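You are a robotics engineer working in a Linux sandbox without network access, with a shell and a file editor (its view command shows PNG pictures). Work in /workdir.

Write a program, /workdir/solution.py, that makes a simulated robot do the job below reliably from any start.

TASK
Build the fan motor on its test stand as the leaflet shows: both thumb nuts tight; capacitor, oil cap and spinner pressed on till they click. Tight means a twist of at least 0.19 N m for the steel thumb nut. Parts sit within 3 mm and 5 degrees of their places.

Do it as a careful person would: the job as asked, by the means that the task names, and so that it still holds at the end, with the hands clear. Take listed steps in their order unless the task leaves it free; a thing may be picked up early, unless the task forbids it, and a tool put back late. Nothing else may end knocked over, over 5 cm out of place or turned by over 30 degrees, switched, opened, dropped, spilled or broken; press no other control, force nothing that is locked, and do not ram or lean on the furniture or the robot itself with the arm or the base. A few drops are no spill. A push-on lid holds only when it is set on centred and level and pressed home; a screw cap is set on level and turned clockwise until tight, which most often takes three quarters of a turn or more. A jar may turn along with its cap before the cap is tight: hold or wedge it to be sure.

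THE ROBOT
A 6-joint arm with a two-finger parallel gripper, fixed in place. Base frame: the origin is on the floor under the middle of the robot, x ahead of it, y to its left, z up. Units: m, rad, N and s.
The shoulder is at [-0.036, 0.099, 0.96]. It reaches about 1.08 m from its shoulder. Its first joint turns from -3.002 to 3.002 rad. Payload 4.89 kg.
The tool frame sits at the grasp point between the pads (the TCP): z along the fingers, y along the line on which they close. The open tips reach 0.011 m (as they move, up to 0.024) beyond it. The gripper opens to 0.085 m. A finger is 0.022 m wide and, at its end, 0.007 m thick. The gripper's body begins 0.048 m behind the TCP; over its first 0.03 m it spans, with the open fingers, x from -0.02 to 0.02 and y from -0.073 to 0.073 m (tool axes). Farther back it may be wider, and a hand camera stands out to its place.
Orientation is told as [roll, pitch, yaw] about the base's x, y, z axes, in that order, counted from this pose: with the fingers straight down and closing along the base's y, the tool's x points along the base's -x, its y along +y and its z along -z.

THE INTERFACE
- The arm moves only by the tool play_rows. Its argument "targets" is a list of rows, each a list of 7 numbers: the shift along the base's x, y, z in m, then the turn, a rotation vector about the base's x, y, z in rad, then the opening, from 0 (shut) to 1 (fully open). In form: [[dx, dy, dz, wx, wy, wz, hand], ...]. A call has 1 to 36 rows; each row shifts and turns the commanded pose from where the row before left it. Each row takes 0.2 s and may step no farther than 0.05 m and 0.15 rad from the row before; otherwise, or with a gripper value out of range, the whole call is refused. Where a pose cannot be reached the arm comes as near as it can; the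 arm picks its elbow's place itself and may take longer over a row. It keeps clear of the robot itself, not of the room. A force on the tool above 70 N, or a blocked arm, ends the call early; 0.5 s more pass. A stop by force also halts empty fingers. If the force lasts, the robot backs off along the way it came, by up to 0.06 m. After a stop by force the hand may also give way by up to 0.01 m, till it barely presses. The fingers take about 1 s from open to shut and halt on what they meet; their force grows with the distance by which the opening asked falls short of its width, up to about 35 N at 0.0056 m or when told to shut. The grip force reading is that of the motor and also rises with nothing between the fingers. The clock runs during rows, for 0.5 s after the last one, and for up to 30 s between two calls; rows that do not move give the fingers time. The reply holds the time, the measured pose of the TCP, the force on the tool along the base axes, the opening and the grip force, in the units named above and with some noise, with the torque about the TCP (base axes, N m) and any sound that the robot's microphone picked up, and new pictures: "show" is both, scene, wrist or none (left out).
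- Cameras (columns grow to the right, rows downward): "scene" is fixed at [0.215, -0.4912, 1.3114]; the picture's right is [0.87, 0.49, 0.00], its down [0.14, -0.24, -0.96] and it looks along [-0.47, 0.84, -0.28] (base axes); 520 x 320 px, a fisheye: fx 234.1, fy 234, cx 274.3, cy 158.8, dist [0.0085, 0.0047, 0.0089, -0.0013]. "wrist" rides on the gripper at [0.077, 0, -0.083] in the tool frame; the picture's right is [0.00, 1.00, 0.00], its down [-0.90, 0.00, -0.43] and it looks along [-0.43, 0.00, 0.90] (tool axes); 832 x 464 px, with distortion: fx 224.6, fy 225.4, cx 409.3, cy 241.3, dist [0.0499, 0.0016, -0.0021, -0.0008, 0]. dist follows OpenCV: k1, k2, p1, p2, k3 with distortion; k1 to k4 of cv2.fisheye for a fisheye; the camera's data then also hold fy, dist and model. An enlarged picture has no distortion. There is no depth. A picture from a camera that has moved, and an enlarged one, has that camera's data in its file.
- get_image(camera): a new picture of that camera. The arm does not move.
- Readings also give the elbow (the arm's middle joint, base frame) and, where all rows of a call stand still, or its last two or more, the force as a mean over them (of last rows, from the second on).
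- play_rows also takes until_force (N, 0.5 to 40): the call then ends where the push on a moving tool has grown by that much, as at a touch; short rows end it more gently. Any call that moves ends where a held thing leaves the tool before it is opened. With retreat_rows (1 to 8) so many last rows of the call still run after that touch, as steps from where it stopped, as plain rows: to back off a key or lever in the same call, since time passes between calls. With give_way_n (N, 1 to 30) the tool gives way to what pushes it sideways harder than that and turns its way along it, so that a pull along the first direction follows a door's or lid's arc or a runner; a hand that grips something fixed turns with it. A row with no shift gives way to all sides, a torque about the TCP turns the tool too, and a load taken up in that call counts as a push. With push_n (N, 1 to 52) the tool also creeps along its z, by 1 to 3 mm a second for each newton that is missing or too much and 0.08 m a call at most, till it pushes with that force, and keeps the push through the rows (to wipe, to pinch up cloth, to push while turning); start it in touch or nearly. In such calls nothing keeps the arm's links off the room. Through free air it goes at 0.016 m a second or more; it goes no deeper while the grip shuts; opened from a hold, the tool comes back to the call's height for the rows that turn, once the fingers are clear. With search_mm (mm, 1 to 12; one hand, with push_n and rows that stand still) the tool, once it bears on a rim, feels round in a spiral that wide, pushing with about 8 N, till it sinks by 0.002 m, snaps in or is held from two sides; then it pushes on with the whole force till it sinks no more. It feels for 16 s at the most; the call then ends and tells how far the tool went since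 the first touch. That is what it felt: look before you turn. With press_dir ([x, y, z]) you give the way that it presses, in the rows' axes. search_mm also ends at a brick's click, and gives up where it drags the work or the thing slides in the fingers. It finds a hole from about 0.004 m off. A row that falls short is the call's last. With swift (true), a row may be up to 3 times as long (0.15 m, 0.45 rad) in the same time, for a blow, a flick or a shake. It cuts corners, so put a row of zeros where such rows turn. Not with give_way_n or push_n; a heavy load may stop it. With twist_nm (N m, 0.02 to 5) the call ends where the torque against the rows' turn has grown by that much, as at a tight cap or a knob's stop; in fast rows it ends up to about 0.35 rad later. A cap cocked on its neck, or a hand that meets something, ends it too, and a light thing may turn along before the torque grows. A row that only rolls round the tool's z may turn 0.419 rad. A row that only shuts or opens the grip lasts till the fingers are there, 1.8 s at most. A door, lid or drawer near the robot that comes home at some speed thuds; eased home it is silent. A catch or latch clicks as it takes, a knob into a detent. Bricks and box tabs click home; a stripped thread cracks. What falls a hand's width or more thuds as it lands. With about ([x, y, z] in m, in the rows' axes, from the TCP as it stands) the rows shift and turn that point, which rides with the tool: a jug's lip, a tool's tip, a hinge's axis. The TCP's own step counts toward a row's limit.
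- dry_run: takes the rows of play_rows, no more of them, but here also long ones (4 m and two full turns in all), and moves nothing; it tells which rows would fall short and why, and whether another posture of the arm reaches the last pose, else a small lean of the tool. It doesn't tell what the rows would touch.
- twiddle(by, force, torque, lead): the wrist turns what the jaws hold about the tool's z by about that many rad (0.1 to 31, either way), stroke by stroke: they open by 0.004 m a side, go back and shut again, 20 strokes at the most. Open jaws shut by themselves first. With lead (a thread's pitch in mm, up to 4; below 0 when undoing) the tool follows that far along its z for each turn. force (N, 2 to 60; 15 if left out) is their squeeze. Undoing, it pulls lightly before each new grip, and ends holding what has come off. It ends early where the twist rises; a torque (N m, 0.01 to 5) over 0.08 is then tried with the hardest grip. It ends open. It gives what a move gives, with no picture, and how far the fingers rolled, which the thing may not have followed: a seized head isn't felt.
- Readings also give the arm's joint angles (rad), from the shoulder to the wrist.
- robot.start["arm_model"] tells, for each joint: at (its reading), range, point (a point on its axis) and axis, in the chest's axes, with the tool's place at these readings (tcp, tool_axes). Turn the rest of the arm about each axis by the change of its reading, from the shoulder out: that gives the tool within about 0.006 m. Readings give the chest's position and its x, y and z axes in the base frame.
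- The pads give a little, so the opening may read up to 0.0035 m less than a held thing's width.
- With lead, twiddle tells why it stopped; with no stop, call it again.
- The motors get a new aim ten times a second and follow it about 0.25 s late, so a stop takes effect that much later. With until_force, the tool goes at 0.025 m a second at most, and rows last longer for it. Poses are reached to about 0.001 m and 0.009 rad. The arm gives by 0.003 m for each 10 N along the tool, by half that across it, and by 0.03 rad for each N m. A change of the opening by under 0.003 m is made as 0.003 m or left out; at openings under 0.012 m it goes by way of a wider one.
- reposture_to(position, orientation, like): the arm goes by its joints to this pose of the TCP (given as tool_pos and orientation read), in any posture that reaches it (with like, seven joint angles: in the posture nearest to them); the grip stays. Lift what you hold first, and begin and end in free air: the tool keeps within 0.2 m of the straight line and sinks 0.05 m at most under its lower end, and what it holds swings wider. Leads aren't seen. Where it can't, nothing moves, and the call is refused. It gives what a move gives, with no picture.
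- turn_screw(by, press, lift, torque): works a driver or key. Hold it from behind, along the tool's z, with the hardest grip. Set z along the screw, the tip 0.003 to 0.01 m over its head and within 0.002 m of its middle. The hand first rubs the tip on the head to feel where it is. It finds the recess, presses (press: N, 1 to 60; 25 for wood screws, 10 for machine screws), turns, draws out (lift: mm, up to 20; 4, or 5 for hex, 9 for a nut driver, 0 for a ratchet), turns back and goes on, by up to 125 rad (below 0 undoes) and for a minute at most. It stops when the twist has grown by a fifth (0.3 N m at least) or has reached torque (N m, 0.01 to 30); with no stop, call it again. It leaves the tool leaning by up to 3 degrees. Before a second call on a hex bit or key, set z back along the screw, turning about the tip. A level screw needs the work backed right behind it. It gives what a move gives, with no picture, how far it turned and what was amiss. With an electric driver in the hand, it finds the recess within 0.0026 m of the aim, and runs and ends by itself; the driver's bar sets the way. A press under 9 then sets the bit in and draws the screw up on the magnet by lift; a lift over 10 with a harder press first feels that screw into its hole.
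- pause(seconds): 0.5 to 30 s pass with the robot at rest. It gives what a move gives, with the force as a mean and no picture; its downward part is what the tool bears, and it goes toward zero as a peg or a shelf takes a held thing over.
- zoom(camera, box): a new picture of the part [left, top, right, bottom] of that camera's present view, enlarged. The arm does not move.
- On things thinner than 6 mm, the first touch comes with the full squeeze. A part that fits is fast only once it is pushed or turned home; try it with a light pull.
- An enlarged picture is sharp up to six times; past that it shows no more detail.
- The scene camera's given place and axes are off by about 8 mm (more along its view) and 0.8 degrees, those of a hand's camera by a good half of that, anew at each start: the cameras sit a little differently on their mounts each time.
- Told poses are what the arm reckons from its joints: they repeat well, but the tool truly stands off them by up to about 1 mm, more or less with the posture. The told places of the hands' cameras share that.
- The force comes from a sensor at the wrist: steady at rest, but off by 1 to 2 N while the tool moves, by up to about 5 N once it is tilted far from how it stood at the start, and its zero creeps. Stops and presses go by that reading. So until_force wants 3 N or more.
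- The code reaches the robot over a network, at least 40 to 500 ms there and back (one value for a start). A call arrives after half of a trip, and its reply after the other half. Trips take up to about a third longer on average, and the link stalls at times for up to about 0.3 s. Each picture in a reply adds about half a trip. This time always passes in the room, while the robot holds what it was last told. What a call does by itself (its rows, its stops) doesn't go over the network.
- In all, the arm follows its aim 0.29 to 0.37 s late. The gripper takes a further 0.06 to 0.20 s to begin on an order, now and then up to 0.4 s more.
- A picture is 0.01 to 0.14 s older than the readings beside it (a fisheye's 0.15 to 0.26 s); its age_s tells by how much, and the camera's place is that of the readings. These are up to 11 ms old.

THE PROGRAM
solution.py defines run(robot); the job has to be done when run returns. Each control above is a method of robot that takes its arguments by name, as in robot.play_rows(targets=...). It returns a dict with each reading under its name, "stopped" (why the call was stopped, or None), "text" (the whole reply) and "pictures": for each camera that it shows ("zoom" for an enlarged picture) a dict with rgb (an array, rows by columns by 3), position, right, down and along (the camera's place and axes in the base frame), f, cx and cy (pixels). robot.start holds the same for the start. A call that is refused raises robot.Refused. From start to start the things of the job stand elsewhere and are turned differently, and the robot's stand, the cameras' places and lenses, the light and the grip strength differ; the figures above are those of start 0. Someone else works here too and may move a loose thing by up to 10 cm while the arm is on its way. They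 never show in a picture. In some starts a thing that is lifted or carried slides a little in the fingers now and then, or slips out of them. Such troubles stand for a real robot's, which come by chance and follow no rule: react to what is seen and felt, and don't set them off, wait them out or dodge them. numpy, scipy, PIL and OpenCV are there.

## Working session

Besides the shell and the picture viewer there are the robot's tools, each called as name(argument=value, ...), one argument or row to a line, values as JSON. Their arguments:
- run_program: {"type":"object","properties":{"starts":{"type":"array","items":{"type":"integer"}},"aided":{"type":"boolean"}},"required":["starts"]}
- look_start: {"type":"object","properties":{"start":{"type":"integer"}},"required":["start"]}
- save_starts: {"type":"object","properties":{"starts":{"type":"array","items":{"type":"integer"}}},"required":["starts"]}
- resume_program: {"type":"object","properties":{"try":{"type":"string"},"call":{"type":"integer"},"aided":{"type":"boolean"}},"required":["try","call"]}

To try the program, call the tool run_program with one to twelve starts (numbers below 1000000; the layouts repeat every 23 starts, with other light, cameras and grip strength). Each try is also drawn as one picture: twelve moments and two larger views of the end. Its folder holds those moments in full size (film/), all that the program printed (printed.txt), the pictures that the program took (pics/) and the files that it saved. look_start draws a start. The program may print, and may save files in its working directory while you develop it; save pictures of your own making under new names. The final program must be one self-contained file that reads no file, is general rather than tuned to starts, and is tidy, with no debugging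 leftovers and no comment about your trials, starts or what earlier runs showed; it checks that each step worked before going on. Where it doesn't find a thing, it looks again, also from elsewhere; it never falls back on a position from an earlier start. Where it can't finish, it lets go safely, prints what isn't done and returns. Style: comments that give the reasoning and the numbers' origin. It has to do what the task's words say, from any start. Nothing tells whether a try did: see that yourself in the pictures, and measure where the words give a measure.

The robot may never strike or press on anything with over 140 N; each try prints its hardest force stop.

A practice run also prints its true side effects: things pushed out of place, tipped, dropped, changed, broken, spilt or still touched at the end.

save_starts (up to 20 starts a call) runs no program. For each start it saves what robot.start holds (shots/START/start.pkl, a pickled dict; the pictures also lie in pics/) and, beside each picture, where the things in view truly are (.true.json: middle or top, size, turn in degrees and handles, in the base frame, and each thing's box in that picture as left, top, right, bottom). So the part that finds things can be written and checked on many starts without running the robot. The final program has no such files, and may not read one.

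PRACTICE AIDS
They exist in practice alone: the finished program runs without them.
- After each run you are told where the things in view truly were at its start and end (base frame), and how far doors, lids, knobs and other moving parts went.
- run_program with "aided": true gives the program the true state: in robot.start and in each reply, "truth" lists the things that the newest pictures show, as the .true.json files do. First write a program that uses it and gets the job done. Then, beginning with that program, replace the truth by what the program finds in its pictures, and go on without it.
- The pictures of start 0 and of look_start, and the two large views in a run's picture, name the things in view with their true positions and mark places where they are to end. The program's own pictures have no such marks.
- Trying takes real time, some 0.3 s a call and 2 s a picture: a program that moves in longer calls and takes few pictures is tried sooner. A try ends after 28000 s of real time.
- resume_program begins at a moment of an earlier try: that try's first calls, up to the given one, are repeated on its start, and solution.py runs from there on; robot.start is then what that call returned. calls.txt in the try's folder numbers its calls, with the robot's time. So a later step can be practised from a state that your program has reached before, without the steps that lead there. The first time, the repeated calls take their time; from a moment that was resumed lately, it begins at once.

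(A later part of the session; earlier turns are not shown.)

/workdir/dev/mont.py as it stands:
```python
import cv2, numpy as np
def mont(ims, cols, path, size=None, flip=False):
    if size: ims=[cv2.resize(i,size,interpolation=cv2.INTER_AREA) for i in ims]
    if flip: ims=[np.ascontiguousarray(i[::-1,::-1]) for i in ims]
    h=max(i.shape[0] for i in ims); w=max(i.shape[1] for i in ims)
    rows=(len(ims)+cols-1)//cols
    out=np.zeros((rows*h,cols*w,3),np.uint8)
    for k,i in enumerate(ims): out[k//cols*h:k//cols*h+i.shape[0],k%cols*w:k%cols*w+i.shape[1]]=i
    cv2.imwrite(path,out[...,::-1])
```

View /workdir/pics/v.png

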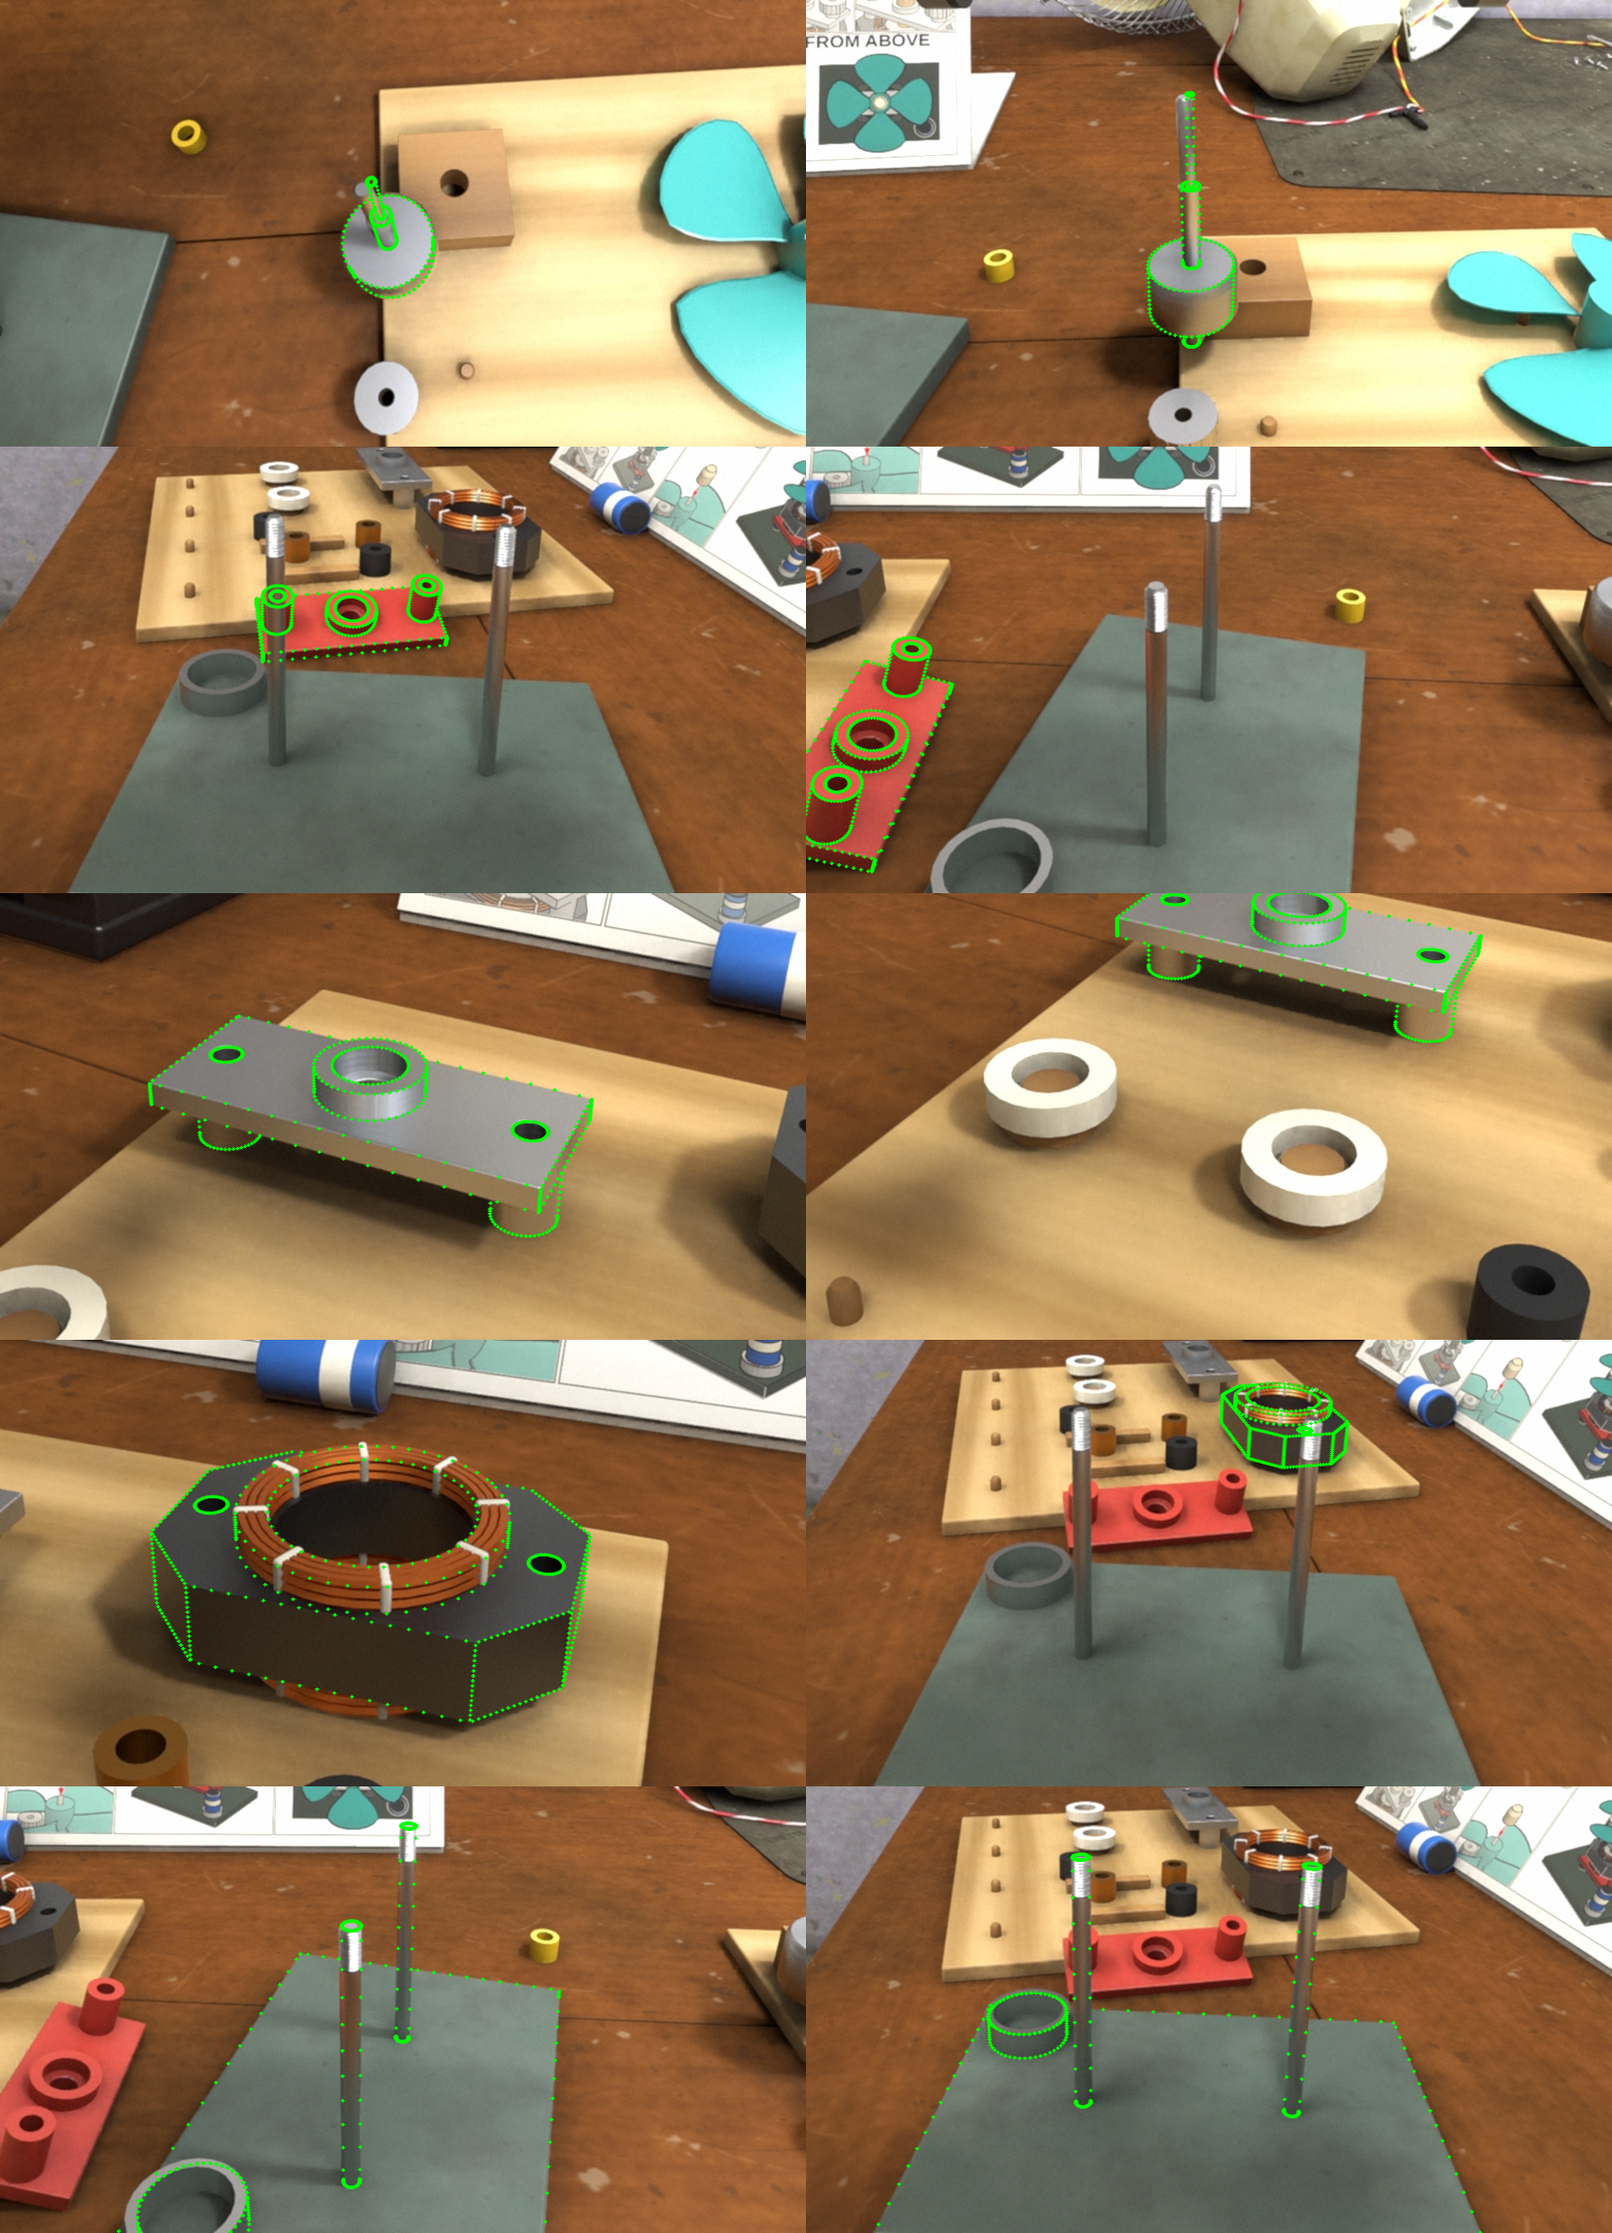

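```bash
cd /workdir
cat > src/00_head.py <<'E'
"""Builds the fan motor on its test stand, in the order of the leaflet."""
import cv2
import numpy as np
from scipy.optimize import least_squares
from scipy.spatial.transform import Rotation

MM = 1e-3
DEG = np.pi / 180
UP = np.array([0.0, 0.0, 1.0])


class Trouble(Exception):
    """A step that cannot be finished."""


E
cat > src/10_geom.py <<'E'
# ------------------------------------------------------------------ geometry
# Poses are 4 x 4 matrices. Most functions take stacks of them as well.

def unit(v):
    v = np.asarray(v, float)
    return v / np.maximum(np.linalg.norm(v, axis=-1, keepdims=True), 1e-12)


def dot(a, b):
    return np.sum(a * b, axis=-1)


def angle(a, b):
    return np.arccos(np.clip(dot(unit(a), unit(b)), -1, 1))


def heading(azimuth):
    return np.stack([np.cos(azimuth), np.sin(azimuth), 0 * np.asarray(azimuth)], -1)


def pose(R=None, p=(0, 0, 0)):
    R = np.eye(3) if R is None else np.asarray(R)
    p = np.asarray(p, float)
    T = np.zeros(np.broadcast_shapes(R.shape[:-2], p.shape[:-1]) + (4, 4))
    T[..., :3, :3], T[..., :3, 3], T[..., 3, 3] = R, p, 1
    return T


def turn(rotvec):
    return Rotation.from_rotvec(rotvec).as_matrix()


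def spin(yaw):
    return pose(turn(np.multiply.outer(yaw, UP)))


def shift(x=0.0, y=0.0, z=0.0):
    return pose(p=(x, y, z))


def inv(T):
    return np.linalg.inv(T)


def apply(T, points):
    return points @ np.swapaxes(T[..., :3, :3], -1, -2) + T[..., None, :3, 3]


def at(T, point):
    return T[..., :3, :3] @ np.asarray(point, float) + T[..., :3, 3]


def frame(z, x):
    """The rotation with this z axis whose x axis is nearest to x."""
    z = unit(z)
    y = unit(np.cross(z, x))
    return np.stack(np.broadcast_arrays(np.cross(y, z), y, z), -1)


def swing(a, b):
    """The smallest rotation that takes direction a to direction b."""
    return turn(unit(np.cross(a, b)) * angle(a, b)[..., None])


def rotvec(R):
    return Rotation.from_matrix(R).as_rotvec()


def tool_axes(yaw, lean=0.0, toward=None):
    """Fingers down and the camera looking toward yaw, then leant toward an azimuth."""
    side = heading((yaw if toward is None else toward) - np.pi / 2)
    return turn(side * lean) @ frame(-UP, -heading(yaw))


E
cat > src/20_arm.py <<'E'
# ------------------------------------------------------------------- the arm

FULL_OPENING = 0.0852
CAMERA = np.array([0.077, 0.0, -0.083])    # the hand camera's nominal place on the tool


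def tip_reach(opening):
    """How far the finger tips stand beyond the TCP: they swing on 57 mm links."""
    return np.interp(opening, [0.02, 0.038, 0.05, 0.06, 0.073, FULL_OPENING],
                     [0.0244, 0.0231, 0.0213, 0.0192, 0.0156, 0.0111])


class Kinematics:
    """Closed-form inverse kinematics for the elbow-up, wrist-down posture."""

    def __init__(self, start):
        model = start["arm_model"]
        point = np.array(model["point"]) + start["chest position"]
        axis = np.array(model["axis"])
        tcp = np.array(model["tcp"]) + start["chest position"]
        self.base = point[0]
        self.upper, self.fore = (np.linalg.norm(np.cross(point[k + 1] - point[k], axis[1]))
                                 for k in (2, 3))
        self.offset = (tcp - self.base) @ axis[1]
        self.wrist = abs((tcp - point[4]) @ axis[5])
        self.hand = (tcp - point[5]) @ axis[6]
        self.limits = np.array(model["range"])[[0, 1, 3, 4, 5, 6]]

    def solve(self, T):
        """Joint angles, the reach to spare (m), and the hand's, wrist's and elbow's joints."""
        z = T[..., :3, 2]
        centre = T[..., :3, 3] - self.hand * z
        rel = centre - self.base
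        q1 = np.arctan2(rel[..., 1], rel[..., 0]) - np.arcsin(
            np.minimum(self.offset / np.hypot(rel[..., 0], rel[..., 1]), 1))
        out, side = heading(q1), heading(q1 + np.pi / 2)
        back = unit(np.cross(side, z))
        wrist = centre + self.wrist * back
        r, h = dot(wrist - self.base, out), wrist[..., 2] - self.base[2]
        a, b = self.upper, self.fore
        q3 = np.arccos(np.clip((r * r + h * h - a * a - b * b) / (2 * a * b), -1, 1))
        q2 = np.arctan2(r, h) - np.arctan2(b * np.sin(q3), a + b * np.cos(q3))
        q4 = q2 + q3 + np.arctan2(-back[..., 2], -dot(back, out))
        q6 = np.arctan2(dot(T[..., :3, 0], np.cross(z, back)), dot(T[..., :3, 0], back))
        elbow = self.base + a * (np.sin(q2)[..., None] * out + np.cos(q2)[..., None] * UP)
        joints = np.stack([q1, q2, q3, q4, angle(side, z), q6], -1)
        return joints, a + b - np.hypot(r, h), (centre, wrist, wrist - self.offset * side, elbow)

    def reaches(self, T, spare=0.004):
        joints, left, _ = self.solve(T)
        inside = (joints > self.limits[:, 0] + 0.06) & (joints < self.limits[:, 1] - 0.12)
        return inside.all(-1) & (left > spare) & (np.sin(joints[..., 4]) > 0.4)

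    def with_roll(self, p, z, roll):
        """The tool pose at p that points along z with the last joint at this angle."""
        T = pose(frame(z, np.array([1.0, 0.0, 0.0])), p)
        return T @ spin(roll - self.solve(T)[0][..., 5])

    def drawn_in(self, T, spare=0.006):
        """The same pose, moved toward the shoulder as far as it is out of reach."""
        T = T.copy()
        for _ in range(4):
            lack = np.maximum(spare - self.solve(T)[1], 0)
            T[..., :3, 3] -= 1.1 * lack[..., None] * unit((T[..., :3, 3] - self.base) * [1, 1, 0])
        return T

    def between(self, A, B, step=0.04, swivel=0.12):
        """Poses from A to B; the last joint runs evenly, so it never crosses its stop."""
        roll_a, roll_b = self.solve(A)[0][5], self.solve(B)[0][5]
        sweep = np.hypot(angle(A[:3, 2], B[:3, 2]), roll_b - roll_a)
        span = np.linalg.norm(B[:3, 3] - A[:3, 3])
        count = int(np.ceil(max(span / step, (sweep + 1.6 * span) / swivel, 1e-6)))
        k = np.arange(1, count + 1)[:, None] / count
        path = self.with_roll(A[:3, 3] * (1 - k) + B[:3, 3] * k, A[:3, 2] * (1 - k) + B[:3, 2] * k,
                              roll_a + k[:, 0] * (roll_b - roll_a))
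        path[:-1] = self.drawn_in(path[:-1], min(0.006, self.solve(A)[1], self.solve(B)[1]))
        return path

    def azimuth(self, point):
        rel = np.asarray(point)[..., :2] - self.base[:2]
        return np.arctan2(rel[..., 1], rel[..., 0])


class Arm:
    """Moves the tool. Every move starts from the measured pose, so errors never add up."""

    def __init__(self, robot):
        self.robot = robot
        self.kin = Kinematics(robot.start)
        self.reading = robot.start
        self.opening = FULL_OPENING

    @property
    def tool(self):
        turned = Rotation.from_euler("xyz", self.reading["orientation"]).as_matrix()
        return pose(turned @ np.diag([-1.0, 1.0, -1.0]), self.reading["tool_pos"])

    @property
    def width(self):
        return self.reading["width"]

    def row(self, step=(0, 0, 0), swivel=(0, 0, 0)):
        return [*map(float, step), *map(float, swivel), float(min(self.opening / FULL_OPENING, 1))]

    def rows(self, path):
        rows, last = [], self.tool
        for T in path:
            step, swivel = T[:3, 3] - last[:3, 3], rotvec(T[:3, :3] @ last[:3, :3].T)
            count = 1 + int(max(np.linalg.norm(step) / 0.049, np.linalg.norm(swivel) / 0.148))
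            rows += [self.row(step / count, swivel / count)] * count
            last = T
        return rows

    def play(self, rows, **options):
        """Plays rows; tells whether they ran to their end."""
        for k in range(0, len(rows), 36):
            self.reading = self.robot.play_rows(targets=rows[k:k + 36], **options)
            if self.reading["stopped"]:
                return False
        return True

    def follow(self, *stations, step=0.04, **options):
        path, last = [], self.tool
        for T in stations:
            path += list(self.kin.between(last, T, step))
            last = T
        return self.play(self.rows(path) + [self.row()], **options)

    def grip(self, opening):
        self.opening = opening
        self.play([self.row()] * 2)


E
cat > dev/collect.py <<'E'
import pickle
LOG=[]
def snap(arm, P, mag, tag, c=None):
    w = arm.robot.start['pictures']['wrist']
    if c is None:
        T0 = Arm(arm.robot).tool
        C = arm.tool @ inv(T0) @ pose(np.array([w['right'], w['down'], w['along']]).T, w['position'])
        q = at(inv(C), P); x = q[:2]/q[2]; r2 = x@x
        c = x*(1+w['dist'][0]*r2)*w['f']+[w['cx'], w['cy']]
    h = np.array([416, 232])/mag; c = np.clip(c, h, np.array([832, 464])-h)
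    z = arm.robot.zoom(camera='wrist', box=[float(v) for v in (*(c-h), *(c+h))])
    LOG.append(dict(tag=tag, pic=z['pictures']['zoom'], tool=arm.tool, width=arm.width, truth=z.get('truth')))
def aim(P, R, dist, off):
    ray = R @ np.array([-np.sin(off), 0, np.cos(off)])
    return pose(R, P-dist*ray-R@CAMERA)
def run(robot):
    arm = Arm(robot); kin = arm.kin
    az = kin.azimuth(arm.tool[:3, 3])
    arm.follow(pose(tool_axes(az, 10*DEG), kin.base*[1,1,0]+0.56*heading(az)+1.15*UP), show='wrist')
    LOG.append(dict(tag='wide', pic=arm.reading['pictures']['wrist'], tool=arm.tool, truth=arm.reading['truth']))
    st = [t for t in arm.reading['truth']+robot.start['truth'] if t['name']=='motor test stand'][0]
    az = kin.azimuth(st['centre']); B = kin.base*[1,1,0]+0.76*UP
    for r, lean, off, offs in ((0.665, 0, 7, (-35, -21, -7, 7, 21, 35)), (0.87, 17, 10, (33, 22, 11, 0, -11, -22, -33))):
        for o in offs:
            a = az+o*DEG; P = B+r*heading(a)
            T = aim(P, tool_axes(a, lean*DEG), 0.37 if lean==0 else 0.41, off*DEG)
            ok = arm.follow(T); snap(arm, P, 2.4, 'survey')
            if not ok or not kin.reaches(T): print('short', r, o)
    P = B+0.71*heading(az)
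    for yaw, lean, toward in ((-100, 0, 0), (-55, 35, -55), (0, 35, 0), (0, -22, 0), (55, 35, 55), (100, 0, 0)):
        T = aim(P, tool_axes(az+yaw*DEG, lean*DEG, az+toward*DEG), 0.30 if lean<1 else 0.33, 5*DEG)
        if not kin.reaches(T): print('unreach', yaw, lean)
        ok = arm.follow(kin.drawn_in(T)); snap(arm, P, 2.4, 'cal')
        if not ok: print('short', yaw, lean, arm.reading['stopped'])
    snap(arm, None, 2.8, 'fingers', c=[416, 320])
    print(np.round(kin.solve(arm.tool)[0], 3), arm.reading['joint angles'])
    pickle.dump(dict(start=dict(robot.start), log=LOG), open('log.pkl', 'wb'))
E
cat src/00_head.py src/10_geom.py src/20_arm.py dev/collect.py > solution.py
```

```text
(no output)
```

run_program(
  starts=[0,5],
  aided=true,
)

```text
start 0: the program ran to its end; ended at 62 s after 40 calls; force stops 0; side effects: none; picture: runs/009_start0/film.png
truly, at the start (base frame, m): motor test stand middle [0.527, 0.601, 0.812], turned -145.0 degrees; rubber mount middle [0.34, 0.737, 0.776], turned 136.0 degrees; rubber mount middle [0.421, 0.739, 0.776], turned -68.0 degrees; red rear bracket middle [0.449, 0.682, 0.777], turned 49.0 degrees; sleeve bearing middle [0.375, 0.724, 0.776], turned 66.0 degrees; felt ring middle [0.272, 0.819, 0.778], turned -40.0 degrees; sleeve bearing middle [0.395, 0.766, 0.776], turned 77.0 degrees; felt ring middle [0.318, 0.78, 0.778], turned -40.0 degrees; wound stator middle [0.451, 0.798, 0.785], turned -40.0 degrees; cage rotor middle [0.689, 0.514, 0.833], turned 150.0 degrees; yellow spacer middle [0.666, 0.636, 0.765], turned -127.0 degrees; silver front bracket middle [0.343, 0.863, 0.782], turned -40.0 degrees; teal fan blade middle [0.818, 0.371, 0.783], turned 90.0 degrees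; steel thumb nut middle [0.582, 0.378, 0.778], turned -174.0 degrees; steel thumb nut middle [0.649, 0.478, 0.778], turned -42.0 degrees; black oil cap middle [0.665, 0.294, 0.777], turned 104.0 degrees
truly, at the end (base frame, m): motor test stand middle [0.527, 0.601, 0.812], turned -145.0 degrees; rubber mount middle [0.34, 0.737, 0.776], turned 136.0 degrees; rubber mount middle [0.421, 0.739, 0.776], turned -68.0 degrees; red rear bracket middle [0.449, 0.682, 0.777], turned 49.0 degrees; sleeve bearing middle [0.375, 0.724, 0.776], turned 66.0 degrees; felt ring middle [0.272, 0.819, 0.778], turned -40.0 degrees; felt ring middle [0.318, 0.78, 0.778], turned -40.0 degrees; wound stator middle [0.451, 0.798, 0.785], turned -40.0 degrees; cage rotor middle [0.689, 0.514, 0.833], turned 150.0 degrees; yellow spacer middle [0.666, 0.636, 0.765], turned -127.0 degrees; silver front bracket middle [0.343, 0.863, 0.782], turned -40.0 degrees; teal fan blade middle [0.818, 0.371, 0.783], turned 90.0 degrees; steel thumb nut middle [0.582, 0.378, 0.778], turned -174.0 degrees; steel thumb nut middle [0.649, 0.478, 0.778], turned -42.0 degrees; black oil cap middle [0.665, 0.294, 0.777], turned 104.0 degrees; cream spinner middle [0.701, 0.259, 0.779], turned -155.0 degrees
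unreach 0 -22
[ 0.791  0.526  1.328  1.854  1.573 -1.865] [0.791, 0.527, 0.0, 1.328, 1.854, 1.574, -1.866]

start 5: the program ran to its end; ended at 68 s after 40 calls; force stops 0; side effects: none; picture: runs/009_start5/film.png
truly, at the start (base frame, m): motor test stand middle [0.486, 0.491, 0.812], turned -38.0 degrees; rubber mount middle [0.227, 0.62, 0.776], turned -136.0 degrees; rubber mount middle [0.51, 0.672, 0.768], turned 60.0 degrees; red rear bracket middle [0.377, 0.623, 0.786], turned 137.0 degrees; sleeve bearing middle [0.259, 0.577, 0.776], turned -114.0 degrees; felt ring middle [0.237, 0.718, 0.778], turned -45.0 degrees; sleeve bearing middle [0.303, 0.797, 0.776], turned -163.0 degrees; felt ring middle [0.279, 0.675, 0.778], turned -45.0 degrees; wound stator middle [0.431, 0.664, 0.785], turned -47.0 degrees; cage rotor middle [0.581, 0.602, 0.82], turned -103.0 degrees; yellow spacer middle [0.635, 0.492, 0.765], turned -158.0 degrees; silver front bracket middle [0.45, 0.755, 0.774], turned 131.0 degrees; teal fan blade middle [0.833, 0.28, 0.781], turned 45.0 degrees; steel thumb nut middle [0.627, 0.343, 0.778], turned -96.0 degrees; steel thumb nut middle [0.72, 0.223, 0.778], turned -45.0 degrees; black oil cap middle [0.721, 0.363, 0.777], turned 13.0 degrees
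truly, at the end (base frame, m): motor test stand middle [0.486, 0.491, 0.812], turned -38.0 degrees; rubber mount middle [0.227, 0.62, 0.776], turned -136.0 degrees; rubber mount middle [0.51, 0.672, 0.768], turned 60.0 degrees; red rear bracket middle [0.377, 0.623, 0.786], turned 137.0 degrees; sleeve bearing middle [0.259, 0.577, 0.776], turned -114.0 degrees; felt ring middle [0.237, 0.718, 0.778], turned -45.0 degrees; sleeve bearing middle [0.303, 0.797, 0.776], turned -163.0 degrees; felt ring middle [0.279, 0.675, 0.778], turned -45.0 degrees; wound stator middle [0.431, 0.664, 0.785], turned -47.0 degrees; cage rotor middle [0.581, 0.602, 0.82], turned -103.0 degrees; yellow spacer middle [0.635, 0.492, 0.765], turned -158.0 degrees; silver front bracket middle [0.45, 0.755, 0.774], turned 131.0 degrees; teal fan blade middle [0.833, 0.28, 0.781], turned 45.0 degrees; black oil cap middle [0.721, 0.363, 0.777], turned 13.0 degrees; blue run capacitor middle [0.437, 0.823, 0.773], turned -161.0 degrees; stator board middle [0.325, 0.679, 0.769], turned -45.0 degrees
unreach 0 -22
[ 0.736  0.525  1.33   1.855  1.571 -1.872] [0.737, 0.525, 0.0, 1.33, 1.854, 1.571, -1.873]
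```

```bash
cd /workdir; ls runs
```

```text
002_start1
004_start0
005_start0
006_start0
007_start0
008_start0
009_start0
009_start5
```

```bash
cd /workdir && python3 -c "
import pickle,sys
sys.path.insert(0,'dev')
from mont import *
L=pickle.load(open('runs/009_start5/log.pkl','rb'))['log']
mont([l['pic']['rgb'] for l in L],4,'pics/v.png',flip=True,size=(416,230))
"
```

```text
(no output)
```

View /workdir/pics/v.png

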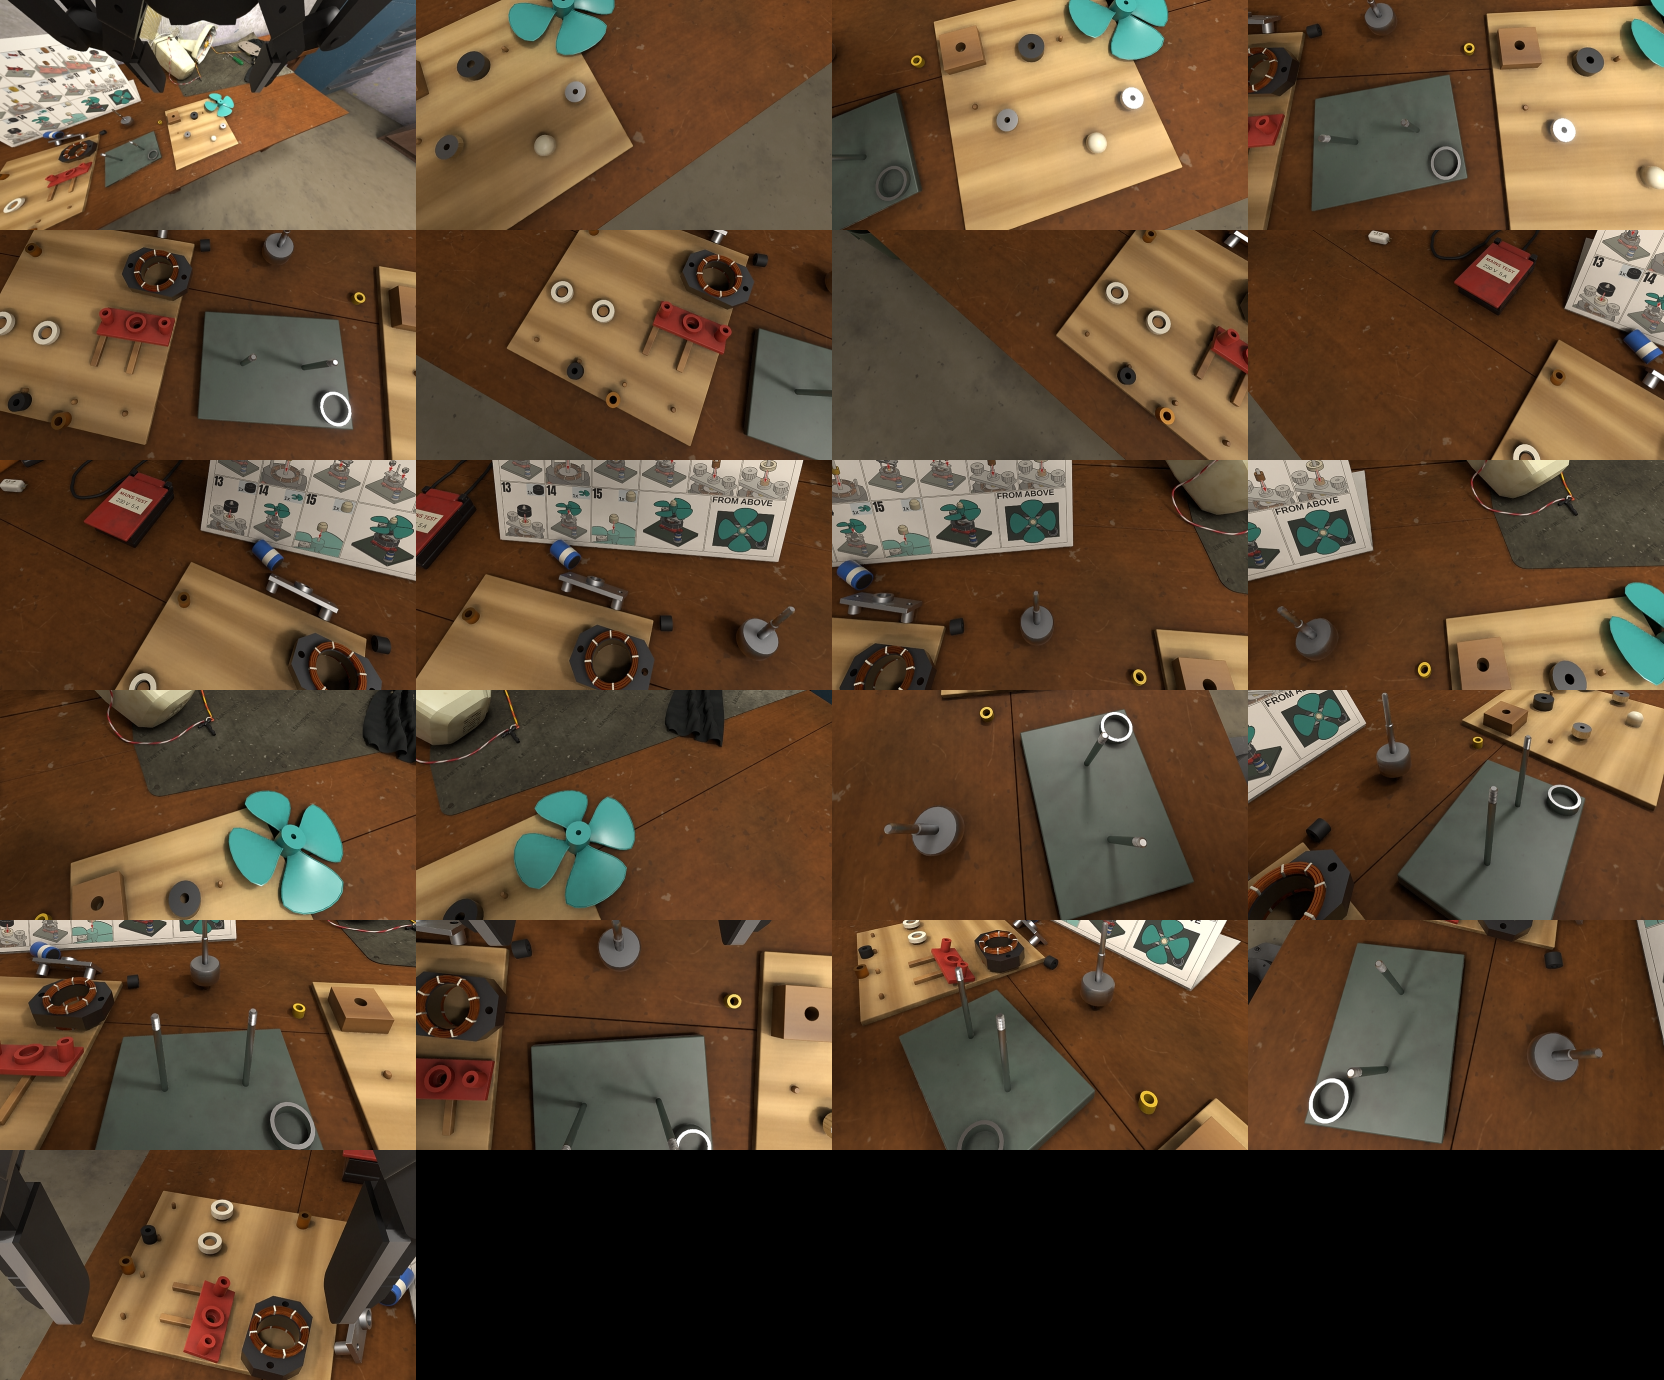

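```bash
cd /workdir && df -h . | tail -1; du -sh runs/009_start5; python3 - <<'E'
s=open('dev/collect.py').read()
s=s.replace("(0, -22, 0)","(0, -15, 0)")
s=s.replace("""    print(np.round(kin.solve(arm.tool)[0], 3), arm.reading['joint angles'])
""","""    things = {}
    for l in LOG:
        for t in l['truth'] or []:
            if any(k in t['name'] for k in ('mount','bracket','bearing','felt','wound','rotor','spacer','fan blade','thumb','oil cap','spinner','run capacitor')) and 'board' not in t['name']:
                things[t['name'], tuple(t['centre'])] = t
    print(len(things))
    felt = 0
    for t in sorted(things.values(), key=lambda t: -kin.azimuth(t['centre'])):
        if 'felt' in t['name']:
            felt += 1
            if felt > 1: continue
        P = np.array(t['centre']); a = kin.azimuth(P); r = np.linalg.norm((P-kin.base)[:2])
        for side, back in ((-0.07, 0.0), (0.07, 0.09)):
            rc = min(r-back, 0.80-0.6*back); h = 0.25+max(0, P[2]-0.78)
            lean = max(0, np.arctan2(r-rc, 0.76+h-P[2])-20*DEG)
            R = tool_axes(a, lean); C = B+rc*heading(a)+side*heading(a+np.pi/2)+h*UP
            ok = arm.follow(kin.drawn_in(pose(R, C-R@CAMERA)))
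            if not ok: print('short', t['name'])
            snap(arm, P, np.linalg.norm(C-P)*464/225/(max(t['size'])*0.8+0.09), t['name']); LOG[-1]['thing'] = t
    for l in LOG: l['pic'] = dict(l['pic'], rgb=cv2.imencode('.png', l['pic']['rgb'])[1].tobytes())
""")
open('dev/collect.py','w').write(s)
E
cat src/00_head.py src/10_geom.py src/20_arm.py dev/collect.py > solution.py
```

```text
/dev/vda        252G  1.6G   80G   2% /
40M	runs/009_start5
```

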